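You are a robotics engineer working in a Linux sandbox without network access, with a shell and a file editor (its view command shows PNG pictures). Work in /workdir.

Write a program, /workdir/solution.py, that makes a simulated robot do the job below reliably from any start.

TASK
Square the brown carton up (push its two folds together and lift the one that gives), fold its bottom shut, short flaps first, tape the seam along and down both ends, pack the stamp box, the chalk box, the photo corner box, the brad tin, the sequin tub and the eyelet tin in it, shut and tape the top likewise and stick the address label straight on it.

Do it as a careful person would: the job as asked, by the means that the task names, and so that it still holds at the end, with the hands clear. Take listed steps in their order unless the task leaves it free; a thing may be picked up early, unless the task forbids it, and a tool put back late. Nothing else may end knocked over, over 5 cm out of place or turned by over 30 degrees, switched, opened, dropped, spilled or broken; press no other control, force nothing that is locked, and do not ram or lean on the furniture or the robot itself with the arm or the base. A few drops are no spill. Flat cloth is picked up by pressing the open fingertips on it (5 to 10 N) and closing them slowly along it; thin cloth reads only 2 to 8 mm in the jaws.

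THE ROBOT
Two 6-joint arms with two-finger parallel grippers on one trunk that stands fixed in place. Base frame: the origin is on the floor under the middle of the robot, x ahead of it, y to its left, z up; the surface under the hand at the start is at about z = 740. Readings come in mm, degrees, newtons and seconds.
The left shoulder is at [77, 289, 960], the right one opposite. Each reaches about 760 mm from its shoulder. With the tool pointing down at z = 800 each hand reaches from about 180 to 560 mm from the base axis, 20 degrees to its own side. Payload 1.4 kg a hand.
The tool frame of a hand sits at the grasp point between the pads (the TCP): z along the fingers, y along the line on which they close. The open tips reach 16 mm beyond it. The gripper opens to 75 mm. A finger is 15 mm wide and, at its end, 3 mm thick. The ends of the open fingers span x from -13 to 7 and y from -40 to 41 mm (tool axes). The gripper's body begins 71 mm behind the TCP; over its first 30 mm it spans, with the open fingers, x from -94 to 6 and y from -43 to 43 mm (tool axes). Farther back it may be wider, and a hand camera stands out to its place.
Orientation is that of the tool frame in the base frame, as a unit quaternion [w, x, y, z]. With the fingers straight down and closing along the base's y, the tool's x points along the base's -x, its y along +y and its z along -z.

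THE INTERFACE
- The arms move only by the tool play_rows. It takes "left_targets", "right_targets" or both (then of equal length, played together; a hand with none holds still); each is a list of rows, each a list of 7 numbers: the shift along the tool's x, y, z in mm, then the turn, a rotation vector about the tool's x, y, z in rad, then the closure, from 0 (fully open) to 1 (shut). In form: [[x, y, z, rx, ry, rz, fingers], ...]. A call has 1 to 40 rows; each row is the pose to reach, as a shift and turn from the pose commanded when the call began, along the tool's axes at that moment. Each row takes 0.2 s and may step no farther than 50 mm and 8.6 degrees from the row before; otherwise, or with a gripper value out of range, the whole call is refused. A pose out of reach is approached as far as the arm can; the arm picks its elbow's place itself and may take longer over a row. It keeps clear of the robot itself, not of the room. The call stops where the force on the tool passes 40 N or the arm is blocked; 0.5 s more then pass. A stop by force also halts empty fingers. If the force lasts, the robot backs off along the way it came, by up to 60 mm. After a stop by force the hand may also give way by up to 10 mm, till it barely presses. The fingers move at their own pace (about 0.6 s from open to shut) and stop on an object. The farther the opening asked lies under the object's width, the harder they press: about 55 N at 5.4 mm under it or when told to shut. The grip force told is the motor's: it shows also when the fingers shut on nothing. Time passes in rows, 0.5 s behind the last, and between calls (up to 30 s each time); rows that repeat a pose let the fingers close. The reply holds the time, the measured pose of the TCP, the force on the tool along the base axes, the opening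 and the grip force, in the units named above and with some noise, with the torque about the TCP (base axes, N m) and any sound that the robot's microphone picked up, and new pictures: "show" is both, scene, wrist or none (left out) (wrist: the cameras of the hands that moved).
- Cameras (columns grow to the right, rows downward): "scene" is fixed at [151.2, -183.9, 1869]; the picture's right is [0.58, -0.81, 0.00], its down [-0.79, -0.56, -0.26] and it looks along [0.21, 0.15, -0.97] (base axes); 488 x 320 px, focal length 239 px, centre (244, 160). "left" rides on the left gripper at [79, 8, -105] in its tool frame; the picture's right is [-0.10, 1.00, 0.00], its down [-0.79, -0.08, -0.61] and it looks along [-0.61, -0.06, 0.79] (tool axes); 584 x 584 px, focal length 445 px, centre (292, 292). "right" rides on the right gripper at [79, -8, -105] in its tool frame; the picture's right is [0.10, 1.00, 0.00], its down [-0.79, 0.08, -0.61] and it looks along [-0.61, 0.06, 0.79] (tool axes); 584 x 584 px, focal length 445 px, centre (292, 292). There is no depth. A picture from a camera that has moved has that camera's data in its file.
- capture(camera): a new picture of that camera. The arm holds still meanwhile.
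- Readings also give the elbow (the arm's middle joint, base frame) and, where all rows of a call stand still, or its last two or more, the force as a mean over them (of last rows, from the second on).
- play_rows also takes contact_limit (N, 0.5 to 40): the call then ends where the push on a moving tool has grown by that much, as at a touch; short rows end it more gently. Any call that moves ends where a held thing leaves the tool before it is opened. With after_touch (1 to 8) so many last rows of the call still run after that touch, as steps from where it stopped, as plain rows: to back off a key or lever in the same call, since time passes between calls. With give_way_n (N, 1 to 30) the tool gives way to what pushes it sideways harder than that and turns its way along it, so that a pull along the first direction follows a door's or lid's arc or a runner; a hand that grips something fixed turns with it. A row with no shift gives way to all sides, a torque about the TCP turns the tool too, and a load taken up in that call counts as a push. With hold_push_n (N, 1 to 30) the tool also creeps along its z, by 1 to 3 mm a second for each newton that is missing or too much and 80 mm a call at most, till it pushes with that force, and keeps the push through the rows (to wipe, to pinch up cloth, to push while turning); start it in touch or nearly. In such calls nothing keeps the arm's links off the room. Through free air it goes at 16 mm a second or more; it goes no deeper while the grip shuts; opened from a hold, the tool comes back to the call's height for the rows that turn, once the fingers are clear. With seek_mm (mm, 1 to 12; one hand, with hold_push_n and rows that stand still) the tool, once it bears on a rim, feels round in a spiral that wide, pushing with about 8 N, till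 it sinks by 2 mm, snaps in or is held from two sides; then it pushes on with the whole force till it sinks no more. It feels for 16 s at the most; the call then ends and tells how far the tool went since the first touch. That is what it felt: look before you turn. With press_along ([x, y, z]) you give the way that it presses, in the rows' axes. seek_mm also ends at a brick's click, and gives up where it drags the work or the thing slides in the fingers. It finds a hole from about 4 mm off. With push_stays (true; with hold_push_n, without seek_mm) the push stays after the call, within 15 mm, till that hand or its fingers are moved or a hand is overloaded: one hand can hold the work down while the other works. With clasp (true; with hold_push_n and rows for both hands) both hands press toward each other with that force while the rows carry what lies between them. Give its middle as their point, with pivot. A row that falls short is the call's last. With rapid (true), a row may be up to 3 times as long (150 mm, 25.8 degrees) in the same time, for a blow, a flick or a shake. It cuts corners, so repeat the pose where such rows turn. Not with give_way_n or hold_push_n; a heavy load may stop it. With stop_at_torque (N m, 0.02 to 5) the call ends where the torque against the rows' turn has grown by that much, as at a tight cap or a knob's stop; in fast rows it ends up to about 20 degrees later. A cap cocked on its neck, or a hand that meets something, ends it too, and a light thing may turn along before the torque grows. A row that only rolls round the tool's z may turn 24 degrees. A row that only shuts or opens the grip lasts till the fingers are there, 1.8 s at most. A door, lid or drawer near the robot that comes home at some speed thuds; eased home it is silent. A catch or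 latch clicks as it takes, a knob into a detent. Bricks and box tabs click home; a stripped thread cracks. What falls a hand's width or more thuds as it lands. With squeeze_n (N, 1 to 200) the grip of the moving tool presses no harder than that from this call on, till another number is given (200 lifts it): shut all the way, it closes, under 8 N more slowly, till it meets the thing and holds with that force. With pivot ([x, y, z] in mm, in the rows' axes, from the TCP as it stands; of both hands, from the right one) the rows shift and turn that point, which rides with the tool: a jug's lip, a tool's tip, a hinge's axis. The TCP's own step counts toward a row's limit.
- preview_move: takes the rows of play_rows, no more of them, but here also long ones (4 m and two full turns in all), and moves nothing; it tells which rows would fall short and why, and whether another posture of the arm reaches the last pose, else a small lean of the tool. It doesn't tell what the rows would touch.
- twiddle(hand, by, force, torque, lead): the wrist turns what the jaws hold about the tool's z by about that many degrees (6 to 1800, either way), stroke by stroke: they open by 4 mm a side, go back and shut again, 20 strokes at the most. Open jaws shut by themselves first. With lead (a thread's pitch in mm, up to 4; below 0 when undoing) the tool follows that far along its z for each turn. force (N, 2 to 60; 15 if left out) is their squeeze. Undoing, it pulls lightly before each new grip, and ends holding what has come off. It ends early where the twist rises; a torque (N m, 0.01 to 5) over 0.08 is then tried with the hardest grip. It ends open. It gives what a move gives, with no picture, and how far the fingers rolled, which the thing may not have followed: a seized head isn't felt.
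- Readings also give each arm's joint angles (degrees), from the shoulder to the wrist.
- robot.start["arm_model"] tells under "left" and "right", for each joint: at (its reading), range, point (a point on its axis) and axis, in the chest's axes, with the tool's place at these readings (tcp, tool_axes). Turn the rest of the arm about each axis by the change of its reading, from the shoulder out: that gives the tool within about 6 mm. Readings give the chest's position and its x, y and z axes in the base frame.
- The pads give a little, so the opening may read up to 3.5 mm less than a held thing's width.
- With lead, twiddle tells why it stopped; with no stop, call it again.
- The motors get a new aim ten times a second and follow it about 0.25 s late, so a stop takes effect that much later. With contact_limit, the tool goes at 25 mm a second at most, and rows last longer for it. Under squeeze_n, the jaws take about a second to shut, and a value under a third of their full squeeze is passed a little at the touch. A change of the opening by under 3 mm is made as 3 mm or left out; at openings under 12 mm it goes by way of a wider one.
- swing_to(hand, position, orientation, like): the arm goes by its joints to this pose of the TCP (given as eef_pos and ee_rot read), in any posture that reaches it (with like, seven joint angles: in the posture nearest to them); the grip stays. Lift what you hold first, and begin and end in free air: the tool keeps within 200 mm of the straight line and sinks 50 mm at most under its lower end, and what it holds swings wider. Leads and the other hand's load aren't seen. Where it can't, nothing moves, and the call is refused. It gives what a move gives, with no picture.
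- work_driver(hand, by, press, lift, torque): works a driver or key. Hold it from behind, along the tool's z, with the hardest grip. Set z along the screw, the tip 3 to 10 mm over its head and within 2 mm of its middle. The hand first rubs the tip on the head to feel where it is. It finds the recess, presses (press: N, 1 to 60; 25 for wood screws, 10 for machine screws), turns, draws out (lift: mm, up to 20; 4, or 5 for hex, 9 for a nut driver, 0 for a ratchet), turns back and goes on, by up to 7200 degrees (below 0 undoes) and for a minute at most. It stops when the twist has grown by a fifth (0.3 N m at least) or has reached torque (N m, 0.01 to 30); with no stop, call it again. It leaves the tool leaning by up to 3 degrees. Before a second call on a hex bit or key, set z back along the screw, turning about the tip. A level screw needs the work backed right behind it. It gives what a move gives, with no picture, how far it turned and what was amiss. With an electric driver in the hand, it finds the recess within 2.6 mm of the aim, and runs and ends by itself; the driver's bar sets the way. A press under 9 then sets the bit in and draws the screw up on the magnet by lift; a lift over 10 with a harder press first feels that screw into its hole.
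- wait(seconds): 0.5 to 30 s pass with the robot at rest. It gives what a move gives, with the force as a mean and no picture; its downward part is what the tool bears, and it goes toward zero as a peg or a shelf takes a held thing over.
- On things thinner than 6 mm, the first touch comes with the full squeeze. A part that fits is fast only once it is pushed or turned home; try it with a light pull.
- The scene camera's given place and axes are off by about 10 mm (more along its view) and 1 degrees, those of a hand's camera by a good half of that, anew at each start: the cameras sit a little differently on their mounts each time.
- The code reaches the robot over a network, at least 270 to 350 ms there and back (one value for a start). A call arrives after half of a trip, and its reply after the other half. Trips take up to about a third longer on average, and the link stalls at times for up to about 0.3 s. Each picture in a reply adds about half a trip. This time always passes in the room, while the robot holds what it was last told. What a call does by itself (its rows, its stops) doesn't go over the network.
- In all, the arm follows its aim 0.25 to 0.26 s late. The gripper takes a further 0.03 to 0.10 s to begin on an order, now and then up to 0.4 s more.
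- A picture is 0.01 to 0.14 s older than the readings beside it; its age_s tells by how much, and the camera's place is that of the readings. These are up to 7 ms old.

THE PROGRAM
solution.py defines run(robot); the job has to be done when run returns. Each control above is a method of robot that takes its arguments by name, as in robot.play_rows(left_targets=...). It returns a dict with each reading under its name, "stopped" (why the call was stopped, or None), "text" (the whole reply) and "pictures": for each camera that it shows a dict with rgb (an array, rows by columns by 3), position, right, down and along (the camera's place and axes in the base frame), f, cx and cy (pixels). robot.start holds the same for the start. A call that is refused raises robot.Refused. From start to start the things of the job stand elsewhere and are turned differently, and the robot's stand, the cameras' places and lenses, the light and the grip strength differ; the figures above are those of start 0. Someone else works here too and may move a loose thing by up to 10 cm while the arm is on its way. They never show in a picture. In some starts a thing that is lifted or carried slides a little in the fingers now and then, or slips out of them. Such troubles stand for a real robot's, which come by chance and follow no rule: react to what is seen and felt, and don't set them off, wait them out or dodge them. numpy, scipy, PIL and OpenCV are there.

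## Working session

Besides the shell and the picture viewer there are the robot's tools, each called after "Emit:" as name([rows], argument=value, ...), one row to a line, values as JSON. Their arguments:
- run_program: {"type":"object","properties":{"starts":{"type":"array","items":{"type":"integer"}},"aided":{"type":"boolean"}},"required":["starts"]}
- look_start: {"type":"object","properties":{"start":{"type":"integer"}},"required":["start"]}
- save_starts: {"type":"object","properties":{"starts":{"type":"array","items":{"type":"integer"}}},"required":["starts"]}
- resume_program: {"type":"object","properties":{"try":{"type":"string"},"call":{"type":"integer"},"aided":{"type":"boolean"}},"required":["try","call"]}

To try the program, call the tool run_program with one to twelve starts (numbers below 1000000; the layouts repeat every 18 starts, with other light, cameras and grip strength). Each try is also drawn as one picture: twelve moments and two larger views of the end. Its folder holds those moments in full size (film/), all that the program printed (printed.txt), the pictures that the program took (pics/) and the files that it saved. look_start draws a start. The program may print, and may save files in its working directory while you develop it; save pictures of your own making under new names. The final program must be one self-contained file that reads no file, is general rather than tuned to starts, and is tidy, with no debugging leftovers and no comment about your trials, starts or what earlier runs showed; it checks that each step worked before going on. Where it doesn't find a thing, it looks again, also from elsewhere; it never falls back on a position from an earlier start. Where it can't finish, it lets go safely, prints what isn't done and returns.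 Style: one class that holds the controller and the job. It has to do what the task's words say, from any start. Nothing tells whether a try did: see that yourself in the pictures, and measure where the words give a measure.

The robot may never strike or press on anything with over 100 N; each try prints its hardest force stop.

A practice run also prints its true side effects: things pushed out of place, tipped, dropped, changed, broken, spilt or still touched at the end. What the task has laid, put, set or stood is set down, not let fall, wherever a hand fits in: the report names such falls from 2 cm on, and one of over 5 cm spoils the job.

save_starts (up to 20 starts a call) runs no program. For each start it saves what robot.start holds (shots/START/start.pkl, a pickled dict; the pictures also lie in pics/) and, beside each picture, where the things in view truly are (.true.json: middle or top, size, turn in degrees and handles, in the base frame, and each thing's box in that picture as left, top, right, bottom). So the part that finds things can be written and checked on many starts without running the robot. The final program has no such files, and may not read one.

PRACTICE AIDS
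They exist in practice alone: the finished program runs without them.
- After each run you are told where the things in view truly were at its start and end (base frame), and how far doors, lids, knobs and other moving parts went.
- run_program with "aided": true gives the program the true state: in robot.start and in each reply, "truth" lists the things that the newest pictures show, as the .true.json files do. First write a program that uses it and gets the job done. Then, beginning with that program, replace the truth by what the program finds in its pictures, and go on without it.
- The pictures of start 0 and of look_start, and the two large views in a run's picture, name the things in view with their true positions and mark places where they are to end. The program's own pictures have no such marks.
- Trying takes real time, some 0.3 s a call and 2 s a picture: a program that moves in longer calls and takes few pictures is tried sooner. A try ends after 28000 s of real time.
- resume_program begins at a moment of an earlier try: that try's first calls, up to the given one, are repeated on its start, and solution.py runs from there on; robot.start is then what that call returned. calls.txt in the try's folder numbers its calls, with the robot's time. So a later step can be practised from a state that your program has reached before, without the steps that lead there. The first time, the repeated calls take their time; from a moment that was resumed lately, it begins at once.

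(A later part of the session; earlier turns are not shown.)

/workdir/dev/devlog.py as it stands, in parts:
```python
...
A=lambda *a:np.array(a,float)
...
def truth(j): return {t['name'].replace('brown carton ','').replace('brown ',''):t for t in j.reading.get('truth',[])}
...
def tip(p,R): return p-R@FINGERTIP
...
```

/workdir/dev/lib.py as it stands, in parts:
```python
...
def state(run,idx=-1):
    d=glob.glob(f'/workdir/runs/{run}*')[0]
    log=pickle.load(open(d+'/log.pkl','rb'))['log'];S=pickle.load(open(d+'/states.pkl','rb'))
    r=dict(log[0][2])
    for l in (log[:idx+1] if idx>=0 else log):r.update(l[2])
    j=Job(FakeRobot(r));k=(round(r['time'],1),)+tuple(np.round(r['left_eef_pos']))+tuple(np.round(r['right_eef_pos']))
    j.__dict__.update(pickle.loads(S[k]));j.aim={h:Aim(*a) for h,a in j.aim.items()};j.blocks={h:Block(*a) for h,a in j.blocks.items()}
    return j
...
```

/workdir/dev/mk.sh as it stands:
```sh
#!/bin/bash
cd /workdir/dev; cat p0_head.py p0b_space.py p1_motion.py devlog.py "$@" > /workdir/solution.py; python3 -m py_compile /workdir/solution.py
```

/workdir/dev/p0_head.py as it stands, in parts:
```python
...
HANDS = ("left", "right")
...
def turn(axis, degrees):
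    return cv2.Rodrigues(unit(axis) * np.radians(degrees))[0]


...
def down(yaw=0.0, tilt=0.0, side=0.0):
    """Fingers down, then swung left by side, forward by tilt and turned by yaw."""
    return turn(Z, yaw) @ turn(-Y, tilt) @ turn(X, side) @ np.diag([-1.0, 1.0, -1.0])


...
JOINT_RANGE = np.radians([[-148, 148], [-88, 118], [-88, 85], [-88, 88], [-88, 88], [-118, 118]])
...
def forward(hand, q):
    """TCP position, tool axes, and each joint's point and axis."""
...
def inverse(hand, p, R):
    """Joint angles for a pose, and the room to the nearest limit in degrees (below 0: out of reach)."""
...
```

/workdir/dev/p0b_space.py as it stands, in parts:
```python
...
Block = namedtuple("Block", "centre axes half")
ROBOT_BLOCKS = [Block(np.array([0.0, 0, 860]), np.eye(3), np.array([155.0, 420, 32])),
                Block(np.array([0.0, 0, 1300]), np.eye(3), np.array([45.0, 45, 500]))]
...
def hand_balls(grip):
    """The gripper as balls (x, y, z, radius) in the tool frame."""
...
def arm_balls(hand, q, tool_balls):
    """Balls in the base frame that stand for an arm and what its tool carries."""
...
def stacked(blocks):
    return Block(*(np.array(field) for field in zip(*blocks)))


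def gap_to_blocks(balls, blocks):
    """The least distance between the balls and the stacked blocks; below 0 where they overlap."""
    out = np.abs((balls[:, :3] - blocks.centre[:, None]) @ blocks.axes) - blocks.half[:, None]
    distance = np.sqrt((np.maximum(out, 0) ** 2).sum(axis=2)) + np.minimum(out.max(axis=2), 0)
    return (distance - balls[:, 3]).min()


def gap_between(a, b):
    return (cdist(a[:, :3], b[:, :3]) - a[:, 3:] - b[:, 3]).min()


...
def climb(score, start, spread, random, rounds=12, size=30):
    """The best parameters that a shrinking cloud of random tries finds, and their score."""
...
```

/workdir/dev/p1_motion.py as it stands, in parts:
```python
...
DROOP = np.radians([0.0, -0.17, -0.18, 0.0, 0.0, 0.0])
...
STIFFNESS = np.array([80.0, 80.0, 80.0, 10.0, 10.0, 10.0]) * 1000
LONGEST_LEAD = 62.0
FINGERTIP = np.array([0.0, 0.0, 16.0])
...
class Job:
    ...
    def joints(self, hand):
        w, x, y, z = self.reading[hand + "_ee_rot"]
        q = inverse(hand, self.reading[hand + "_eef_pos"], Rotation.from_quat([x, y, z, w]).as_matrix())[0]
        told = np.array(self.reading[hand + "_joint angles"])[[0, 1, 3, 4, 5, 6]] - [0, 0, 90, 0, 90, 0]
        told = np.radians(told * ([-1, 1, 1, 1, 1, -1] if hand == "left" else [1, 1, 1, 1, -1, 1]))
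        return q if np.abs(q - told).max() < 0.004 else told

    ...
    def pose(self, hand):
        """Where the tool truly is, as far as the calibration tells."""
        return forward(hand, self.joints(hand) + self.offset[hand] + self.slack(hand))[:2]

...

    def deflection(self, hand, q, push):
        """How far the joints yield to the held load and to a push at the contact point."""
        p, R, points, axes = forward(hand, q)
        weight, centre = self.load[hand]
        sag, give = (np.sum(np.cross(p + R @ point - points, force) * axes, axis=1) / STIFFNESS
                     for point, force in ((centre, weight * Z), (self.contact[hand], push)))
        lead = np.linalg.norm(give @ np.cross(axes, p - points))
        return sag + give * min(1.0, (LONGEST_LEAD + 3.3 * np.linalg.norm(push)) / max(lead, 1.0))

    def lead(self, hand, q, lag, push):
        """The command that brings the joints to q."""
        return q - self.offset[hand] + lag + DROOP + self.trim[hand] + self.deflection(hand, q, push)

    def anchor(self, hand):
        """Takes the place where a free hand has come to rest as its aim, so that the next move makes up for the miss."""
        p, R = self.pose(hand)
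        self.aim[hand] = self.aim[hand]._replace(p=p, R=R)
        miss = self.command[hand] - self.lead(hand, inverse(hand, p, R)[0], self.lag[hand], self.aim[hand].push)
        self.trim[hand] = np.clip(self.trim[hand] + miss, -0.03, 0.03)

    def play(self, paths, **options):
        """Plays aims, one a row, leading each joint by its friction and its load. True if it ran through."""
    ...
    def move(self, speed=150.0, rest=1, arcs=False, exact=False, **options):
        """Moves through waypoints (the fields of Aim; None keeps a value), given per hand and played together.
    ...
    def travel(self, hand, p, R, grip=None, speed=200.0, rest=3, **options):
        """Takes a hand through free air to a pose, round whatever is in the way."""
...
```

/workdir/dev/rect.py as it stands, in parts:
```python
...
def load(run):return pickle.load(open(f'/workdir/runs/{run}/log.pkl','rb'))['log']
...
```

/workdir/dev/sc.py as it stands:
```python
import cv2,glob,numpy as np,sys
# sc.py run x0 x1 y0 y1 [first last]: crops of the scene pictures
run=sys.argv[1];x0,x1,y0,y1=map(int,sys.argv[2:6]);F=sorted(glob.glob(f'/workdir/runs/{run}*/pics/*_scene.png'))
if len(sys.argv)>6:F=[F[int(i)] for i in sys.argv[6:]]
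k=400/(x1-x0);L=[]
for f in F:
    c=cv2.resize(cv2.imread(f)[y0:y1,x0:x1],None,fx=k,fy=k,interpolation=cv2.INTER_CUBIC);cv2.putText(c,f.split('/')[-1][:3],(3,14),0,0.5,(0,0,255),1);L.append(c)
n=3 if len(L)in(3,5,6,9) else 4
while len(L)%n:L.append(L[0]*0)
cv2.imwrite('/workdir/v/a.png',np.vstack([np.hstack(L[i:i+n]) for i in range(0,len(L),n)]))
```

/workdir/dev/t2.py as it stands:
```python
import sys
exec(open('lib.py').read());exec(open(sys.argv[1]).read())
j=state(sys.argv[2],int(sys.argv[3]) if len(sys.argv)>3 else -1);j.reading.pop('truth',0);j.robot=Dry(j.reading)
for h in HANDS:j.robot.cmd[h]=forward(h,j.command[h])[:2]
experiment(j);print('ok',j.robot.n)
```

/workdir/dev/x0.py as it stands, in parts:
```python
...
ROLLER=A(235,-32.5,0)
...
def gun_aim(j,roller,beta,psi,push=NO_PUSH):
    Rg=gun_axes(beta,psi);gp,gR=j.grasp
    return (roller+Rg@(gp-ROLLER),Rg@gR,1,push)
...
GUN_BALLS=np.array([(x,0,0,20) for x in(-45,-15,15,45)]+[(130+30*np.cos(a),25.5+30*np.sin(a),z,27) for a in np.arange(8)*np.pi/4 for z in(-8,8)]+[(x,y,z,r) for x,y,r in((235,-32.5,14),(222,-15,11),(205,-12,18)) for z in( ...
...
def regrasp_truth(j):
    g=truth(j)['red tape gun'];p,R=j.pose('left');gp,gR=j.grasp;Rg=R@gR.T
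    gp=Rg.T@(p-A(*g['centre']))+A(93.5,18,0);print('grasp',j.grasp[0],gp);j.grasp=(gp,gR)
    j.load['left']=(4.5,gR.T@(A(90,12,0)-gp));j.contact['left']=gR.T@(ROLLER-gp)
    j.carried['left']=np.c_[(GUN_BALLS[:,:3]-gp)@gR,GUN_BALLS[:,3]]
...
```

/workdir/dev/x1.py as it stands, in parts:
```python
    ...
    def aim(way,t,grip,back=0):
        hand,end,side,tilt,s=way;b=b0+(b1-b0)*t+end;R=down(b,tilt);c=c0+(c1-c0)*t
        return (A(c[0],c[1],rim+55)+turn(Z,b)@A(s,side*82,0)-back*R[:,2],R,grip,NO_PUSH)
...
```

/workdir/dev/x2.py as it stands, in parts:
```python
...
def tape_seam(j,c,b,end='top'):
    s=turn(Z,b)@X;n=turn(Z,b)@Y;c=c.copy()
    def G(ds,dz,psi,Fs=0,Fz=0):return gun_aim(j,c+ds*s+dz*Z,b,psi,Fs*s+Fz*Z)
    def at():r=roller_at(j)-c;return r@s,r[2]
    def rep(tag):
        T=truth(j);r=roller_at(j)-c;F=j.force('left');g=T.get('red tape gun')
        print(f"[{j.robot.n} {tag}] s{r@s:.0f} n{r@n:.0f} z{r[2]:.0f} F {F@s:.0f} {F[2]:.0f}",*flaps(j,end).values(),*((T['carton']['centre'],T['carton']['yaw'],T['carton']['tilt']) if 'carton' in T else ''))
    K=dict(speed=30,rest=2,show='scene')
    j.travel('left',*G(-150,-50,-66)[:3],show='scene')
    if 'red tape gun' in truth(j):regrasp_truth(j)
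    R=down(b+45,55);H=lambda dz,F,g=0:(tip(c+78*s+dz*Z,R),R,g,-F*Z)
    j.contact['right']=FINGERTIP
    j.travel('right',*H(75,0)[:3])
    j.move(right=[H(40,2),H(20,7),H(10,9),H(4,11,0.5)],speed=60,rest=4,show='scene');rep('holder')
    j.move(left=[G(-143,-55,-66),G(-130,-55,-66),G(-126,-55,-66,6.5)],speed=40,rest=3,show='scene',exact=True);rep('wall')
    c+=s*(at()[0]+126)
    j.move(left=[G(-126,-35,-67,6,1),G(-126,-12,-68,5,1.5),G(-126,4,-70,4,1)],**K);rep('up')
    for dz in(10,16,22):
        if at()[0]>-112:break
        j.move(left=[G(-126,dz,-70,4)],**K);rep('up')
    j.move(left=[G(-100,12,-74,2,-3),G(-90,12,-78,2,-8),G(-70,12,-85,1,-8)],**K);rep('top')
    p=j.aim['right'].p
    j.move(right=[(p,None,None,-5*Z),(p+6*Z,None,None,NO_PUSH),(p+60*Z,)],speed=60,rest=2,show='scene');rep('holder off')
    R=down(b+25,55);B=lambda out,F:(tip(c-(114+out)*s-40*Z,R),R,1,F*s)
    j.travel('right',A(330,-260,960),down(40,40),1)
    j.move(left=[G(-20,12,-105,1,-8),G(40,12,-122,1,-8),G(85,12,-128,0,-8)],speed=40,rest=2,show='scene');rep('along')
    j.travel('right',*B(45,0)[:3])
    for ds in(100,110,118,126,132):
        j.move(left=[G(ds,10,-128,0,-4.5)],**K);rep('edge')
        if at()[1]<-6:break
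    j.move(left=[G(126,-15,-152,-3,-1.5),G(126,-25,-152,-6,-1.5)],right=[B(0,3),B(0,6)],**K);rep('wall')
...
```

View /workdir/v/a.png

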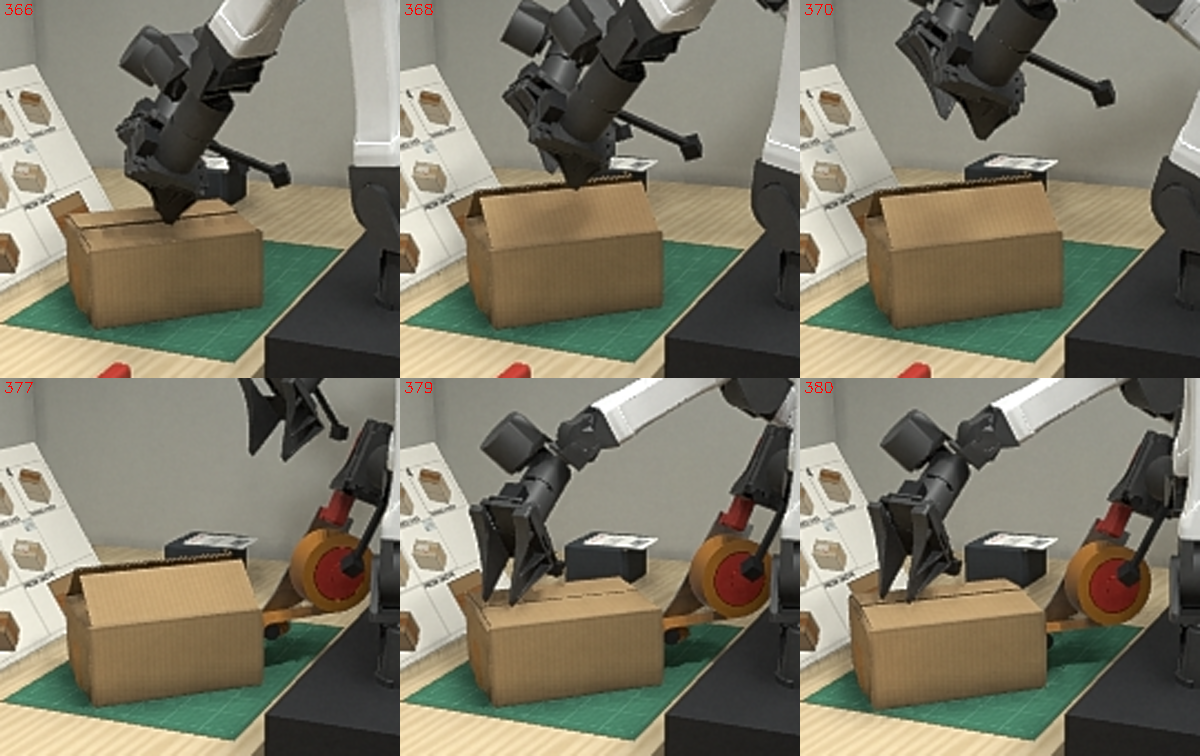

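```bash
cd /workdir/dev; python3 - <<'E'
s=open('p1_motion.py').read()
old=s[s.index("    def deflection("):s.index("    def anchor(")]
new='''    def lead(self, hand, q, lag, push):
        """The command that brings the joints to q against their friction, the held load and a push."""
        p, R, points, axes = forward(hand, q)
        weight, centre = self.load[hand]
        sag, give = (np.sum(np.cross(p + R @ point - points, force) * axes, axis=1) / STIFFNESS
                     for point, force in ((centre, weight * Z), (self.contact[hand], push)))
        shifts = np.linspace(1, 0, 21)[:, None] * give
        length = np.linalg.norm((lag + shifts) @ np.cross(axes, p - points), axis=1)
        give = shifts[np.argmax(length < LONGEST_LEAD + 3.3 * np.linalg.norm(push))]
        return q - self.offset[hand] + lag + DROOP + self.trim[hand] + sag + give

'''
open('p1_motion.py','w').write(s.replace(old,new))
s=open('x2.py').read()
a=s.index("    R=down(b+45,55);H=");b=s.index("    j.move(left=[G(-100,12,-74")
s=s[:a]+'''    R=down(b+45,55);c0=c.copy();H=lambda dz,F,g=0,Fs=0:(tip(c0+78*s+dz*Z,R),R,g,-F*Z-Fs*s)
    j.contact['right']=FINGERTIP
    j.travel('right',*H(75,0)[:3])
    j.move(right=[H(40,2),H(20,7),H(10,9),H(4,10,0.5)],speed=60,rest=4,show='scene');rep('holder')
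    def ht():p,R=j.pose('right');return p+R@FINGERTIP
    h0=ht()
    j.move(left=[G(-138,-55,-66)],speed=40,rest=3,exact=True)
    j.move(left=[G(-126,-55,-66,1),G(-126,-55,-66,6.5)],right=[H(4,10,.5),H(4,10,.5,4)],speed=40,rest=3,show='scene');rep('wall');print('   holder moved',ht()-h0)
    c+=s*(at()[0]+126);h0=ht()
    j.move(left=[G(-126,-35,-67,6,1),G(-126,-12,-68,5,1.5),G(-126,4,-70,4,1)],**K);rep('up');print('   holder moved',ht()-h0)
    for dz in(10,16,22):
        if at()[0]-(ht()-h0)@s>-112:break
        j.move(left=[G(-126,dz,-70,4)],**K);rep('up');print('   holder moved',ht()-h0)
'''+s[b:]
s=s.replace("j.move(left=[G(-100,12,-74,2,-3),G(-90,12,-78,2,-8),G(-70,12,-85,1,-8)],**K);rep('top')","j.move(left=[G(-100,12,-74,2,-3),G(-90,12,-78,2,-8),G(-70,12,-85,1,-8)],right=[H(4,10,.5,2)],**K);rep('top');print('   holder moved',ht()-h0)")
open('x2.py','w').write(s)
E
cat > e36.py <<'E'
def experiment(j):
    tape_seam(j,A(434,103,847),42)
E
./mk.sh x0.py x1.py x2.py e36.py; grep -n "t=\|^grasp" ../runs/089*/printed.txt | tail -3 | cut -c1-60; python3 t2.py e36.py 089 40 | cut -c1-100 | tail -3
```

```text
20:[30 long] t=999 | l p[409. 117. 861.] e[-3.8  0.1 -0.7] e
22:[32 rest] t=1012 | l p[387. 144. 916.] e[ 0.1 -1.6 -0.1] 
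25:grasp [ 25.1   0.  -10.2] [ 16.    0.1 -15.2]
[24 cut-100] s56 n13 z-49 F 1 5
[25 away] s169 n-5 z-32 F 1 5
ok 25
```

Emit:
resume_program(try="089_start10", call=308, aided=true)

```text
start 10: the program ran to its end; ended at 1119 s after 25 calls; force stops 0; side effects: swap gun is still touched; picture: runs/090_start10/film.png
truly, at the start (base frame, mm): brown carton middle [425.0, 120.0, 743.0], turned -90.0 degrees; stamp box middle [292.0, -210.0, 756.0], turned -115.0 degrees; brown carton inside top [380.0, 120.0, 825.0], turned -90.0 degrees; chalk box middle [455.0, -221.0, 752.0], turned 52.0 degrees; photo corner box middle [447.0, -447.0, 757.0], turned -46.0 degrees; brad tin middle [598.0, -246.0, 752.0], turned -57.0 degrees; sequin tub middle [318.0, -399.0, 759.0], turned -71.0 degrees; eyelet tin middle [584.0, 459.0, 755.0], turned -74.0 degrees; address label middle [545.0, -358.0, 815.0], turned -90.0 degrees; brown carton left bottom flap middle [338.0, 150.0, 750.0], turned to 0.0 degrees (shut 90.0, open 0.0); brown carton front bottom flap middle [334.0, 120.0, 743.0], turned to 0.0 degrees (shut 90.0, open 0.0); brown carton left wall middle [425.0, 150.0, 750.0], turned to 2.0 degrees (shut 90.0, open 0.0); brown carton back bottom flap middle [334.0, -40.0, 753.0], turned to 0.0 degrees (shut 90.0, open 0.0); brown carton back wall middle [425.0, -40.0, 753.0], turned to 178.0 degrees (shut 90.0, open 0.0); brown carton left top flap middle [512.0, 150.0, 750.0], turned to 0.0 degrees (shut 90.0, open 0.0); brown carton front top flap middle [516.0, 120.0, 743.0], turned to 0.0 degrees (shut 90.0, open 0.0)
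truly, at the end (base frame, mm): brown carton middle [490.0, 262.0, 794.0], turned 41.0 degrees; address label middle [545.0, -358.0, 815.0], turned -90.0 degrees; red tape gun middle [554.0, 205.0, 984.0], turned -136.0 degrees; brown carton left wall middle [459.0, 126.0, 794.0], turned to 89.9 degrees (shut 90.0, open 0.0); brown carton back top flap middle [582.0, 156.0, 878.0], turned to 35.1 degrees (shut 90.0, open 0.0); brown carton front top flap middle [508.0, 241.0, 876.0], turned to 40.9 degrees (shut 90.0, open 0.0); brown carton right top flap middle [598.0, 247.0, 844.0], turned to 86.2 degrees (shut 90.0, open 0.0); brown carton left top flap middle [490.0, 153.0, 843.0], turned to 86.3 degrees (shut 90.0, open 0.0); brown carton left bottom flap middle [490.0, 153.0, 747.0], turned to 89.7 degrees (shut 90.0, open 0.0); brown carton right wall middle [628.0, 273.0, 794.0], turned to 89.9 degrees (shut 90.0, open 0.0); brown carton back wall middle [598.0, 138.0, 794.0], turned to 90.1 degrees (shut 90.0, open 0.0); brown carton back bottom flap middle [571.0, 169.0, 743.0], turned to 89.9 degrees (shut 90.0, open 0.0); brown carton front bottom flap middle [517.0, 231.0, 743.0], turned to 89.9 degrees (shut 90.0, open 0.0); carton leaflet middle [764.0, 39.0, 873.0], turned -95.0 degrees; label feeder middle [571.0, -358.0, 777.0], turned -90.0 degrees
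truly, parts that move: brown carton left bottom flap turns from 90 (shut) to 0 (open) degrees: 0 at the start, 0 to 89.7 on the way, 89.7 at the end; brown carton front bottom flap turns from 90 (shut) to 0 (open) degrees: 0 at the start, 0 to 90 on the way, 89.9 at the end; brown carton left wall turns from 90 (shut) to 0 (open) degrees: 2 at the start, 2 to 89.9 on the way, 89.9 at the end; brown carton back bottom flap turns from 90 (shut) to 0 (open) degrees: 0 at the start, 0 to 89.9 on the way, 89.9 at the end; brown carton back wall turns from 90 (shut) to 0 (open) degrees: 178 at the start, 90.1 to 178 on the way, 90.1 at the end; brown carton left top flap turns from 90 (shut) to 0 (open) degrees: 0 at the start, 0 to 90 on the way, 86.3 at the end; brown carton front top flap turns from 90 (shut) to 0 (open) degrees: 0 at the start, -1.4 to 90.3 on the way, 40.9 at the end; brown carton back top flap turns from 90 (shut) to 0 (open) degrees: -0.5 at the start, -0.5 to 90 on the way, 35.1 at the end
state 1.0 /workdir/runs/089_start10/states.pkl
grasp [ 25.1   0.  -10.2] [ 16.6  -0.  -15.1]
[3 holder] s-147 n7 z-56 F 1 1 90.0 90.0 90.3 89.7 [379.0, 164.0, 794.0] 42.0 90
  TEXT 5 heard: rip, snap, rip
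[5 wall] s-107 n3 z-52 F -7 -7 90.0 90.0 90.3 89.8 [390.0, 175.0, 794.0] 41.0 90
   holder moved [-0.8 -0.  -0.1]
  TEXT 6 left hand out of reach, approached as far as the arm can: row 8 (row 8: the arm would meet the other arm; short by 4.0 mm and 0.0 degrees) | heard: rip
[6 up] s-112 n-2 z-22 F -6 -13 90.0 90.0 90.3 90.0 [398.0, 182.0, 794.0] 42.0 90
   holder moved [-1.2  0.3 -0.2]
  TEXT 7 left hand out of reach, approached as far as the arm can: row 1 (row 1: the arm would meet the other arm; short by 24.0 mm and 6.0 degrees)
[7 top] s-112 n-2 z-22 F -5 -12 90.0 90.0 90.3 90.0 [398.0, 182.0, 794.0] 42.0 90
   holder moved [-1.8  1.7  0.2]
[8 holder off] s-97 n2 z-18 F -3 -10 87.4 87.4 53.2 52.9 [409.0, 193.0, 794.0] 43.0 90
  TEXT 11 heard: snap
[11 along] s99 n2 z4 F -11 -4 86.4 86.3 41.9 36.9 [457.0, 240.0, 794.0] 40.0 90
[13 edge] s113 n-2 z18 F -12 -5 86.4 86.3 41.9 35.1 [457.0, 240.0, 794.0] 40.0 90
[14 edge] s122 n-3 z19 F -13 -5 86.4 86.3 41.9 34.7 [457.0, 240.0, 794.0] 40.0 90
[15 edge] s130 n-4 z19 F -12 -4 86.4 86.3 41.9 34.5 [457.0, 240.0, 794.0] 40.0 90
[16 edge] s138 n-4 z19 F -13 -5 86.4 86.3 41.9 34.9 [457.0, 240.0, 794.0] 40.0 90
[17 edge] s143 n-3 z18 F -13 -5 86.4 86.3 41.9 35.5 [457.0, 240.0, 794.0] 40.0 90
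[18 wall] s100 n6 z13 F -8 -1 86.3 86.2 40.4 38.1 [457.0, 240.0, 794.0] 40.0 90
[19 down] s93 n7 z-5 F 2 0 86.2 86.1 39.8 37.5 [458.0, 240.0, 794.0] 40.0 90
[20 cut-140] s87 n6 z-7 F 14 -8 86.3 86.2 40.2 37.1 [458.0, 240.0, 794.0] 40.0 90
[21 cut-130] s80 n7 z-7 F 13 -7 86.3 86.2 40.6 37.8 [458.0, 240.0, 794.0] 40.0 90
[22 cut-120] s74 n6 z-10 F 10 -6 86.3 86.2 40.7 38.0 [458.0, 240.0, 794.0] 40.0 90
[23 cut-110] s76 n4 z-18 F 10 -6 86.3 86.2 40.8 36.6 [458.0, 240.0, 794.0] 40.0 90
[24 cut-100] s81 n2 z-23 F 10 -5 86.3 86.2 40.8 35.2 [458.0, 240.0, 794.0] 40.0 90
[25 away] s158 n-8 z-18 F -12 -6 86.3 86.2 40.9 35.1 [490.0, 262.0, 794.0] 41.0 90
```

```bash
cd /workdir/dev; ls ../runs/090*/pics | grep png | head -8; python3 sc.py 090 240 330 120 210 0 1 2 3 4 5
```

```text
380_scene.png
382_scene.png
384_scene.png
385_scene.png
386_scene.png
387_scene.png
390_scene.png
392_scene.png
```

View /workdir/v/a.png

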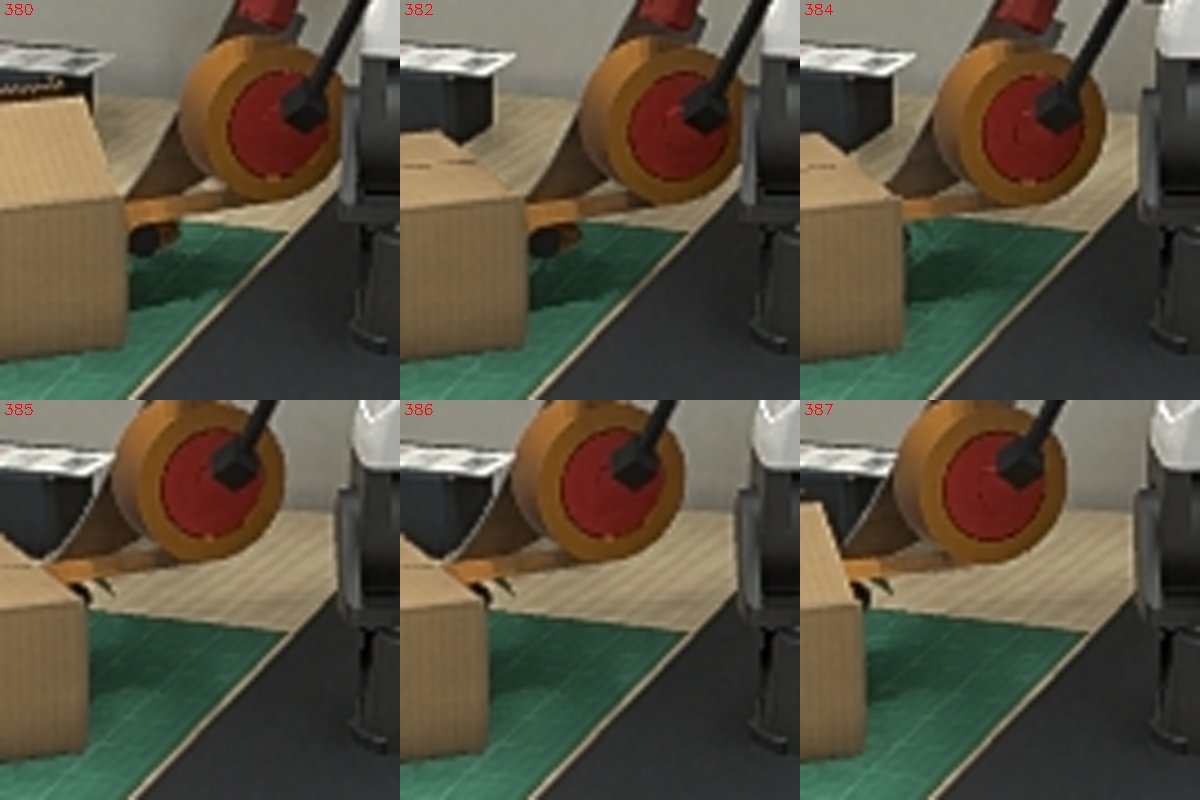

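```bash
cd /workdir; cat runs/071*/printed.txt | cut -c1-150; grep -l snap runs/0*/printed.txt; for r in 068 069 070; do grep -A1 "snap" runs/$r*/printed.txt | cut -c1-120; done
```

```text
state 0.0 /workdir/runs/069_start10/states.pkl
[421.5 111.6 926. ] 28.0
grasp [ 24.1   0.  -11.2] [ 12.1  -3.1 -16.1]
[5 holder] s-159 n3 z-74 e -1 -2 F 0 -2 RFz 12 gap -2 90.1 90.3 90.3 [384.0, 182.0, 873.0] -152.0 90 []
[6 wall] s-108 n4 z-51 e 18 9 F -6 -7 RFz 12 gap 28 90.1 90.3 90.3 [397.0, 187.0, 873.0] -150.0 90 []
  TEXT 7 heard: rip, rip
[7 up] s-88 n3 z28 e 38 24 F -2 -10 RFz 12 gap 66 90.0 90.3 90.3 [407.0, 191.0, 873.0] -148.0 90 []
  TEXT 8 heard: rip
[8 top] s-56 n3 z6 e 14 -6 F -5 -3 RFz 12 gap 43 90.1 90.3 90.3 [407.0, 191.0, 873.0] -148.0 90 []
[9 holder off] s-56 n3 z6 e 14 -6 F -5 -3 RFz -4 gap 40 90.1 90.3 90.3 [407.0, 191.0, 873.0] -148.0 90 []
  TEXT 11 heard: rip, rip
[11 top] s6 n-1 z5 e 26 -7 F -7 -2 RFz -3 gap 28 90.0 90.2 90.3 [407.0, 191.0, 873.0] -148.0 90 []
  TEXT 12 heard: rip, rip, rip
[12 top] s75 n-8 z5 e 35 -7 F -11 -1 RFz -3 gap 82 90.0 90.3 90.3 [407.0, 191.0, 873.0] -148.0 90 []
  TEXT 13 heard: rip, rip
[13 top] s109 n-8 z4 e 24 -8 F -17 0 RFz -2 gap 28 90.0 90.3 90.2 [407.0, 191.0, 873.0] -148.0 90 []
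runs/062_start10/printed.txt
runs/069_start10/printed.txt
runs/070_start10/printed.txt
runs/075_start10/printed.txt
runs/089_start10/printed.txt
runs/090_start10/printed.txt
  TEXT 9 heard: snap
[9 top] s-123 n62 z-66 e -43 -78 F -5 -8 RFz 10 gap 50 90.0 90.3 90.2 [395.0, 187.0, 873.0] -150.0 90 []
  TEXT 3 heard: snap
[3 top] s-122 n58 z-64 e -42 -76 F -5 -9 RFz 10 gap 40 90.0 90.3 90.2 [395.0, 187.0, 873.0] -150.0 90 []
```

```bash
cd /workdir/dev; cat > an10.py <<'E'
exec(open('lib.py').read())
import re
for d in sorted(glob.glob('/workdir/runs/0[4-9]*')):
    try:log=pickle.load(open(d+'/log.pkl','rb'))['log']
    except Exception:continue
    for i,(n,k,r) in enumerate(log):
        m=re.search(r'(\w+) hand out of reach.*?row (\d+): the arm would meet the other arm; short by ([\d.]+)',r['text'])
        if m and i:
            try:j=state(d[-11:],i-1)
            except Exception as e:continue
            q={};row=int(m[2])-1
            for h in HANDS:
                q[h]=j.command[h]
                if h+'_targets' in k:
                    p0,R0=forward(h,q[h])[:2];t=A(*k[h+'_targets'][row]);q[h]=inverse(h,p0+R0@t[:3],R0@Rotation.from_rotvec(t[3:6]).as_matrix())[0]
            B={h:arm_balls(h,q[h],hand_balls(1)) for h in HANDS};D=cdist(B['left'][:,:3],B['right'][:,:3])-B['left'][:,3:]-B['right'][:,3];a,b=np.unravel_index(D.argmin(),D.shape);N=len(hand_balls(1))
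            j2=state(d[-11:],i);M={h:arm_balls(h,j2.joints(h),hand_balls(1)) for h in HANDS}
            print(d[-11:],i,m[1],m[3],'cmd gap',round(D.min()),a-N,b-N,'measured gap',round(gap_between(M['left'],M['right'])))
E
python3 an10.py
```

```text
054_start10 22 right 16.0 cmd gap -18 -18 -17 measured gap 14
057_start10 7 left 8.0 cmd gap 26 -43 5 measured gap 40
058_start10 1 left 27.0 cmd gap 31 -43 5 measured gap 40
058_start10 2 left 24.0 cmd gap 32 -43 5 measured gap 40
058_start10 3 left 23.0 cmd gap 33 -43 5 measured gap 39
063_start10 4 left 5.0 cmd gap 42 -43 5 measured gap 82
063_start10 5 left 23.0 cmd gap 48 -43 5 measured gap 82
063_start10 6 left 19.0 cmd gap 50 -43 5 measured gap 82
090_start10 6 left 4.0 cmd gap 13 -43 5 measured gap 71
090_start10 7 left 24.0 cmd gap 35 -43 5 measured gap 71
```

```bash
cd /workdir/dev; cat > an11.py <<'E'
exec(open('lib.py').read())
j=state('089',40);gR=j.grasp[1]
def setg(x):
    gp=A(x,0,-10);j.grasp=(gp,gR);j.load['left']=(4.5,gR.T@(A(90,12,0)-gp));j.contact['left']=gR.T@(ROLLER-gp);j.carried['left']=np.c_[(GUN_BALLS[:,:3]-gp)@gR,GUN_BALLS[:,3]]
j.contact['right']=FINGERTIP;j.trim={h:np.zeros(6) for h in HANDS}
RB=stacked(ROBOT_BLOCKS)
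def cmd(h,a):
    q,room=inverse(h,a[0],a[1]);qc=j.lead(h,q,np.zeros(6),a[3]);r=np.degrees(min((qc-JOINT_RANGE[:,0]).min(),(JOINT_RANGE[:,1]-qc).min()));return q,qc,min(room,r)
def ev(x,top,endpsi,det=False):
    c=A(x[0],x[1],top);b=x[2];s=turn(Z,b)@X
    G=lambda ds,dz,psi,Fs=0,Fz=0:gun_aim(j,c+ds*s+dz*Z,b,psi,Fs*s+Fz*Z)
    R=down(b+x[4],x[5]);H=(tip(c+x[3]*s+4*Z,R),R,.5,-10*Z)
    qh,qhc,rh=cmd('right',H);Bh=arm_balls('right',qh,hand_balls(.5));Bhc=arm_balls('right',qhc,hand_balls(.5))
    rooms=[rh];arm=[];plat=[];gun=[]
    for i,a in enumerate([G(-145,-50,-66),G(-126,-50,-66,5),G(-126,6,-70,4),G(-75,12,-80,1,-8),G(126,10,-125,0,-4),G(126,-15,endpsi,-5),G(126,-50,endpsi,-5)]):
        q,qc,r=cmd('left',a);rooms.append(r);B=arm_balls('left',q,np.vstack([hand_balls(1),j.carried['left']]));plat.append(gap_to_blocks(B,RB))
        if i<4:arm.append(gap_between(arm_balls('left',qc,hand_balls(1)),Bhc)-45);gun.append(gap_between(B,Bh)-10)
    if det:print('   room',np.round(rooms),'plat',np.round(plat[:3]),'arm',np.round(arm),'gun',np.round(gun))
    return min(2*min(rooms),min(plat),min(arm),min(gun))-max(0,abs(x[4])-55)-max(0,x[3]-90)
for gx in(25,40):
  setg(gx)
  for top in(847,926):
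    for endpsi in(-150,-140,-115):
        x,t=max((climb(lambda x:ev(x,top,endpsi),(430,80,b0,50,40,50),(30,50,12,30,12,8),np.random.default_rng(b0),22) for b0 in(15,40)),key=lambda o:o[1])
        print(gx,top,endpsi,x,round(t));ev(x,top,endpsi,True)
E
time python3 an11.py
```

```text
25 847 -150 [446.2  96.6  37.   55.5  53.2  87.8] 25
   room [27. 13. 14. 25. 26. 27. 18. 19.] plat [26. 41. 69.] arm [28. 26. 25. 47.] gun [60. 64. 57. 27.]
25 847 -140 [452.3  45.7  31.3  65.1  53.2  87.4] 26
   room [28. 13. 14. 30. 32. 29. 17. 19.] plat [28. 44. 62.] arm [28. 32. 26. 41.] gun [58. 64. 55. 35.]
25 847 -115 [456.9   1.4  26.6  64.7  54.2  85.2] 28
   room [28. 14. 14. 33. 37. 21. 28. 28.] plat [31. 48. 58.] arm [28. 37. 28. 38.] gun [59. 64. 55. 37.]
25 926 -150 [425.   95.7  34.9  61.9  54.7  78.3] 34
   room [33. 26. 25. 37. 39. 25. 17. 17.] plat [35. 48. 68.] arm [39. 34. 36. 43.] gun [71. 74. 62. 37.]
25 926 -140 [432.5  81.4  32.6  70.1  54.8  86.5] 37
   room [30. 27. 26. 37. 40. 25. 19. 19.] plat [38. 50. 74.] arm [38. 38. 43. 53.] gun [70. 75. 67. 42.]
25 926 -115 [444.   90.6  31.1  75.2  53.7  87.3] 43
   room [33. 24. 24. 36. 40. 22. 21. 21.] plat [44. 57. 91.] arm [43. 43. 51. 59.] gun [78. 81. 69. 45.]
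40 847 -150 [443.7  -3.9  29.7  60.1  54.5  87.2] 23
   room [23. 11. 12. 30. 35. 33. 12. 12.] plat [24. 40. 51.] arm [25. 33. 23. 34.] gun [41. 50. 44. 33.]
40 847 -140 [448.1 -20.6  27.3  69.5  54.4  85.1] 23
   room [24. 12. 12. 30. 38. 30. 15. 16.] plat [24. 41. 51.] arm [24. 36. 23. 32.] gun [41. 50. 44. 41.]
40 847 -115 [457.5 -39.1  24.7  58.1  54.4  85.9] 24
   room [24. 12. 12. 29. 41. 19. 31. 31.] plat [28. 45. 55.] arm [25. 34. 24. 34.] gun [42. 51. 45. 32.]
40 926 -150 [429.7  83.2  33.5  75.9  54.8  89. ] 36
   room [28. 25. 24. 35. 37. 26. 18. 18.] plat [37. 50. 75.] arm [36. 37. 41. 52.] gun [67. 70. 66. 47.]
40 926 -140 [437.8  71.1  31.3  71.5  54.9  89.6] 39
   room [28. 25. 24. 35. 39. 26. 20. 20.] plat [39. 52. 82.] arm [39. 39. 43. 54.] gun [70. 73. 67. 43.]
40 926 -115 [447.8  80.5  29.8  81.   53.5  89.8] 44
   room [32. 23. 22. 34. 38. 24. 22. 22.] plat [44. 58. 98.] arm [44. 44. 50. 58.] gun [78. 81. 70. 49.]
real	0m56.199s
user	0m56.313s
sys	0m0.068s
```

```bash
cd /workdir/dev; python3 - <<'E'
s=open('an11.py').read()
s=s[:s.index('def ev(')]+'''
BOXB=np.array([(x,y,z,1) for x in np.linspace(-114,114,7) for y in np.linspace(-84,84,5) for z in(745,)],float)
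def ev(x,top,endpsi,edge,det=False):
    c=A(x[0],x[1],top);b=x[2];s=turn(Z,b)@X;Q=turn(Y,25)
    LF=stacked([Block(A(edge,40,740)+Q@A(30,0,132),Q,A(30,210,132))])
    G=lambda ds,dz,psi,Fs=0,Fz=0:gun_aim(j,c+ds*s+dz*Z,b,psi,Fs*s+Fz*Z)
    R=down(b+x[4],x[5]);H=(tip(c+x[3]*s+4*Z,R),R,.5,-10*Z)
    qh,qhc,rh=cmd('right',H);Bh=arm_balls('right',qh,hand_balls(.5));Bhc=arm_balls('right',qhc,hand_balls(.5))
    rooms=[rh];arm=[];plat=[];gun=[];lf=[gap_to_blocks(np.c_[BOXB[:,:3]@turn(Z,b).T+A(x[0],x[1],0),BOXB[:,3]],LF),gap_to_blocks(Bh,LF)]
    for i,a in enumerate([G(-145,-50,-66),G(-126,-50,-66,5),G(-126,6,-70,4),G(-75,12,-80,1,-8),G(126,10,-125,0,-4),G(126,-15,endpsi,-5),G(126,-50,endpsi,-5)]):
        q,qc,r=cmd('left',a);rooms.append(r);B=arm_balls('left',q,np.vstack([hand_balls(1),j.carried['left']]));plat.append(gap_to_blocks(B,RB));lf.append(gap_to_blocks(B,LF))
        if i<4:arm.append(gap_between(arm_balls('left',qc,hand_balls(1)),Bhc)-45);gun.append(gap_between(B,Bh)-10)
    if det:print('   room',np.round(rooms),'plat',np.round(plat[:3]),'arm',np.round(arm),'gun',np.round(gun),'leaf',round(lf[0]),round(min(lf[1:])))
    return min(2*min(rooms),min(plat),min(arm),min(gun),min(lf))-max(0,abs(x[4])-55)-max(0,x[3]-90)-max(0,x[5]-65)
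setg(28)
if __name__=='__main__':
 for edge in(510,570,600,650):
  for top in(847,926):
    for endpsi in(-145,):
        x,t=max((climb(lambda x:ev(x,top,endpsi,edge),(400,y0,b0,50,40,55),(30,50,12,30,12,8),np.random.default_rng(b0),18) for b0,y0 in((15,0),(40,100),(60,200),(80,50))),key=lambda o:o[1])
        print(edge,top,endpsi,x,round(t));ev(x,top,endpsi,edge,True)
'''
open('an11.py','w').write(s)
E
time python3 an11.py
```

```text
510 847 -145 [400.4 245.8  52.7  15.4  53.2  65. ] 4
   room [ 6.  5.  2. 12. 13. 18. 11. 11.] plat [ 4. 16. 55.] arm [ 5.  9. 10. 22.] gun [40. 40. 35.  5.] leaf 4 68
510 926 -145 [359.6 231.4  49.9  31.1  53.1  61.3] 17
   room [ 9. 17. 15. 28. 30. 15.  8.  8.] plat [19. 29. 68.] arm [17. 20. 18. 18.] gun [52. 50. 43. 19.] leaf 19 113
570 847 -145 [421.  176.1  43.5  22.6  52.8  64. ] 9
   room [30.  9.  7. 16. 17. 21. 14. 14.] plat [ 9. 23. 59.] arm [29. 21.  9. 20.] gun [71. 66. 44. 10.] leaf 9 52
570 926 -145 [401.1 153.1  39.2  51.2  54.8  64.9] 27
   room [27. 20. 19. 31. 33. 21. 14. 14.] plat [27. 38. 72.] arm [37. 33. 29. 27.] gun [75. 71. 61. 34.] leaf 27 79
600 847 -145 [438.9 134.2  36.7  40.1  54.4  65. ] 19
   room [34. 11. 10. 18. 21. 22. 15. 15.] plat [19. 34. 61.] arm [44. 33. 19. 28.] gun [86. 82. 57. 24.] leaf 19 31
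600 926 -145 [425.2 102.   32.2  85.2  54.8  65. ] 31
   room [24. 22. 21. 34. 37. 23. 16. 16.] plat [32. 44. 79.] arm [37. 38. 35. 32.] gun [72. 76. 68. 56.] leaf 33 46
650 847 -145 [445.2 107.5  32.8  48.3  54.3  64.6] 22
   room [40. 11. 11. 19. 23. 23. 15. 16.] plat [22. 38. 58.] arm [53. 37. 22. 29.] gun [92. 91. 64. 31.] leaf 63 31
650 926 -145 [425.4 101.4  32.2  86.3  55.   65. ] 31
   room [23. 22. 22. 34. 37. 23. 16. 16.] plat [32. 44. 79.] arm [37. 38. 34. 32.] gun [71. 75. 67. 57.] leaf 83 80
real	1m5.666s
user	1m5.663s
sys	0m0.116s
```

```bash
cd /workdir/dev; sed -i 's/G(-145,-50,-66),G(-126,-50,-66,5),G(-126,6,-70,4),G(-75,12,-80,1,-8)/G(-142,-48,x[6]),G(-126,-48,x[6],4),G(-126,6,x[6],3),G(-80,12,min(x[6],-76),0,-7)/; s/(400,y0,b0,50,40,55),(30,50,12,30,12,8)/(400,y0,b0,50,40,55,-75),(30,50,12,30,12,8,8)/; s/-max(0,x\[5\]-65)/-max(0,x[5]-62)-max(0,-88-x[6])/; s/for edge in(510,570,600,650)/for edge in(510,570,650)/' an11.py; time python3 an11.py
```

```text
510 847 -145 [359.9 173.6  46.3  71.4  55.2  60.9 -87.7] 11
   room [19.  6.  5. 16. 15. 20. 13. 13.] plat [11. 13. 42.] arm [12. 11. 17. 16.] gun [50. 48. 47. 42.] leaf 11 56
510 926 -145 [340.2 118.9  36.2  59.5  54.9  61.3 -87.3] 27
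   room [48. 23. 22. 35. 34. 21. 14. 14.] plat [28. 38. 68.] arm [33. 28. 37. 29.] gun [70. 68. 62. 48.] leaf 28 59
570 847 -145 [403.6 119.4  35.5  65.   54.9  61.7 -84. ] 20
   room [37. 10. 10. 19. 20. 22. 15. 15.] plat [21. 31. 52.] arm [26. 20. 23. 24.] gun [65. 62. 59. 51.] leaf 24 20
570 926 -145 [378.   34.3  24.3  87.6  55.   61.9 -84.1] 35
   room [48. 28. 28. 39. 40. 25. 18. 18.] plat [35. 39. 84.] arm [47. 36. 39. 36.] gun [82. 77. 74. 62.] leaf 53 40
650 847 -145 [425.5  91.1  30.4  51.5  54.9  61.8 -79. ] 25
   room [45. 13. 13. 21. 21. 23. 16. 16.] plat [25. 39. 54.] arm [35. 25. 25. 30.] gun [77. 72. 64. 40.] leaf 83 25
650 926 -145 [373.5  55.4  27.1  86.6  54.8  61.8 -83.8] 34
   room [48. 27. 26. 38. 38. 24. 17. 17.] plat [35. 38. 82.] arm [45. 35. 39. 35.] gun [81. 76. 73. 61.] leaf 136 102
real	0m51.098s
user	0m51.160s
sys	0m0.056s
```

```bash
cd /workdir/dev; python3 - <<'E'
s=open('x2.py').read()
a=s.index("    j.travel('left',*G(-150");b=s.index("    p=j.aim['right'].p\n")
s=s[:a]+'''    P=-82;F=FW
    j.travel('left',*G(-150,-48,P)[:3],show='scene')
    if 'red tape gun' in truth(j):regrasp_truth(j)
    R=down(b+50,60);c0=c.copy();H=lambda dz,F,g=0,Fs=0:(tip(c0+55*s+dz*Z,R),R,g,-F*Z-Fs*s)
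    j.contact['right']=FINGERTIP
    j.travel('right',*H(75,0)[:3])
    j.move(right=[H(40,2),H(20,7),H(10,9),H(4,10,0.4)],speed=60,rest=4,show='scene');rep('holder')
    j.move(left=[G(-138,-48,P)],speed=40,rest=3,exact=True,show='scene');rep('near')
    j.move(left=[G(-124,-48,P,0),G(-124,-48,P,F)],speed=30,rest=3,show='scene');rep('wall')
    c+=s*(at()[0]+126)
    j.move(left=[G(-126,-30,P,F),G(-126,-10,P,F)],**K);rep('up')
    j.move(left=[G(-126,4,P,F-1)],**K);rep('up')
    for dz in(10,16,22):
        if at()[0]>-114 and at()[1]>4:break
        j.move(left=[G(-126,dz,P,F-1)],**K);rep('up')
    j.move(left=[G(-100,12,P,1,-3),G(-90,12,P,1,-7),G(-70,12,-90,1,-8)],**K);rep('top')
'''+s[b:]
open('x2.py','w').write(s)
E
cat > e36.py <<'E'
FW=3.5
def experiment(j):
    tape_seam(j,A(419,105,847),30)
E
./mk.sh x0.py x1.py x2.py e36.py; python3 t2.py e36.py 088 | cut -c1-100 | tail -3
```

```text
[15 edge] s96 n4 z-6 F -0 5
[16 edge] s106 n4 z-6 F -0 5
[17 edge] s114 n4 z-6 F -0 5Traceback (most recent call last):
  File "/workdir/dev/t2.py", line 5, in <module>
    experiment(j);print('ok',j.robot.n)
    ~~~~~~~~~~^^^
  File "<string>", line 3, in experiment
  File "<string>", line 899, in tape_seam
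  File "<string>", line 410, in move
  File "<string>", line 319, in play
Trouble: the left hand cannot reach [708. 260. 959.]
```

Emit:
resume_program(try="088_start10", call=300, aided=true)

```text
start 10: the program ran to its end; ended at 1102 s after 23 calls; force stops 0; side effects: swap gun is still touched; picture: runs/091_start10/film.png
truly, at the start (base frame, mm): brown carton middle [425.0, 120.0, 743.0], turned -90.0 degrees; stamp box middle [292.0, -210.0, 756.0], turned -115.0 degrees; brown carton inside top [380.0, 120.0, 825.0], turned -90.0 degrees; chalk box middle [455.0, -221.0, 752.0], turned 52.0 degrees; photo corner box middle [447.0, -447.0, 757.0], turned -46.0 degrees; brad tin middle [598.0, -246.0, 752.0], turned -57.0 degrees; sequin tub middle [318.0, -399.0, 759.0], turned -71.0 degrees; eyelet tin middle [584.0, 459.0, 755.0], turned -74.0 degrees; address label middle [545.0, -358.0, 815.0], turned -90.0 degrees; brown carton left bottom flap middle [338.0, 150.0, 750.0], turned to 0.0 degrees (shut 90.0, open 0.0); brown carton front bottom flap middle [334.0, 120.0, 743.0], turned to 0.0 degrees (shut 90.0, open 0.0); brown carton left wall middle [425.0, 150.0, 750.0], turned to 2.0 degrees (shut 90.0, open 0.0); brown carton back bottom flap middle [334.0, -40.0, 753.0], turned to 0.0 degrees (shut 90.0, open 0.0); brown carton back wall middle [425.0, -40.0, 753.0], turned to 178.0 degrees (shut 90.0, open 0.0); brown carton left top flap middle [512.0, 150.0, 750.0], turned to 0.0 degrees (shut 90.0, open 0.0); brown carton front top flap middle [516.0, 120.0, 743.0], turned to 0.0 degrees (shut 90.0, open 0.0)
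truly, at the end (base frame, mm): brown carton middle [385.0, 180.0, 794.0], turned 30.0 degrees; address label middle [545.0, -358.0, 815.0], turned -90.0 degrees; brown carton left wall middle [328.0, 53.0, 794.0], turned to 89.9 degrees (shut 90.0, open 0.0); brown carton left top flap middle [363.0, 73.0, 841.0], turned to 89.8 degrees (shut 90.0, open 0.0); red tape gun middle [629.0, 219.0, 938.0], turned -151.0 degrees; brown carton left bottom flap middle [363.0, 73.0, 747.0], turned to 89.7 degrees (shut 90.0, open 0.0); brown carton back top flap middle [445.0, 73.0, 844.0], turned to 90.1 degrees (shut 90.0, open 0.0); brown carton front top flap middle [405.0, 144.0, 845.0], turned to 90.0 degrees (shut 90.0, open 0.0); brown carton back wall middle [465.0, 37.0, 794.0], turned to 90.1 degrees (shut 90.0, open 0.0); brown carton back bottom flap middle [445.0, 73.0, 743.0], turned to 90.0 degrees (shut 90.0, open 0.0); brown carton front bottom flap middle [405.0, 144.0, 743.0], turned to 90.0 degrees (shut 90.0, open 0.0); brown carton right top flap middle [487.0, 144.0, 841.0], turned to 89.8 degrees (shut 90.0, open 0.0); carton leaflet middle [744.0, 40.0, 873.0], turned -90.0 degrees; brown carton right wall middle [522.0, 163.0, 794.0], turned to 89.9 degrees (shut 90.0, open 0.0)
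truly, parts that move: brown carton left bottom flap turns from 90 (shut) to 0 (open) degrees: 0 at the start, 0 to 89.7 on the way, 89.7 at the end; brown carton front bottom flap turns from 90 (shut) to 0 (open) degrees: 0 at the start, 0 to 90 on the way, 90 at the end; brown carton left wall turns from 90 (shut) to 0 (open) degrees: 2 at the start, 2 to 89.9 on the way, 89.9 at the end; brown carton back bottom flap turns from 90 (shut) to 0 (open) degrees: 0 at the start, 0 to 90 on the way, 90 at the end; brown carton back wall turns from 90 (shut) to 0 (open) degrees: 178 at the start, 90.1 to 178 on the way, 90.1 at the end; brown carton left top flap turns from 90 (shut) to 0 (open) degrees: 0 at the start, 0 to 90 on the way, 89.8 at the end; brown carton front top flap turns from 90 (shut) to 0 (open) degrees: 0 at the start, -1.5 to 90.3 on the way, 90 at the end; brown carton back top flap turns from 90 (shut) to 0 (open) degrees: -0.5 at the start, -0.5 to 90.3 on the way, 90.1 at the end
state 0.0 /workdir/runs/088_start10/states.pkl
grasp [ 24.8   0.  -10. ] [ 16.5  -1.6 -15.4]
[4 holder] s-150 n4 z-58 F 1 -6 90.0 90.0 90.3 90.2 [378.0, 176.0, 794.0] 30.0 90
[5 near] s-139 n2 z-49 F -2 -12 90.0 90.0 90.3 90.2 [378.0, 176.0, 794.0] 30.0 90
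[6 wall] s-121 n3 z-46 F -6 -9 90.0 90.0 90.3 90.1 [378.0, 176.0, 794.0] 30.0 90
[7 up] s-125 n1 z-11 F -5 -12 90.0 90.0 90.3 90.1 [378.0, 176.0, 794.0] 30.0 90
[8 up] s-108 n1 z11 F -1 -10 90.0 90.0 90.3 90.1 [378.0, 176.0, 794.0] 30.0 90
  TEXT 9 heard: rip, rip
[9 top] s-71 n9 z8 F -5 -1 90.0 90.0 90.3 90.3 [378.0, 176.0, 794.0] 30.0 90
[10 holder off] s-71 n8 z8 F -5 -1 90.0 90.0 90.1 90.3 [378.0, 176.0, 794.0] 30.0 90
  TEXT 12 heard: rip, rip, rip, rip
[13 along] s87 n1 z5 F -9 1 90.0 90.0 90.1 90.2 [378.0, 176.0, 794.0] 30.0 90
[15 edge] s100 n-0 z6 F -12 -3 89.9 89.9 90.1 90.2 [378.0, 176.0, 794.0] 30.0 90
[16 edge] s113 n0 z1 F -12 -4 89.9 89.9 90.1 90.2 [378.0, 176.0, 794.0] 30.0 90
[17 edge] s118 n-0 z-0 F -14 -5 89.9 89.9 90.0 90.2 [378.0, 176.0, 794.0] 30.0 90
[18 edge] s126 n1 z-0 F -14 -5 89.9 89.9 90.0 90.2 [378.0, 176.0, 794.0] 30.0 90
[19 edge] s133 n0 z-1 F -14 -5 89.9 89.9 90.0 90.2 [378.0, 176.0, 794.0] 30.0 90
  TEXT 20 heard: rip
[20 wall] s120 n3 z-28 F -9 -0 89.9 89.9 90.0 90.2 [383.0, 179.0, 794.0] 30.0 90
  TEXT 21 heard: rip
[21 down] s121 n2 z-47 F 5 0 89.9 89.9 90.0 90.2 [384.0, 179.0, 794.0] 30.0 90
  TEXT 22 heard: snap, rip, snap, rip
[22 cut-140] s121 n0 z-43 F 20 -8 89.8 89.8 90.0 90.1 [384.0, 180.0, 794.0] 30.0 90
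[23 away] s155 n-1 z-43 F -20 -2 89.8 89.8 90.0 90.1 [385.0, 180.0, 794.0] 30.0 90
```

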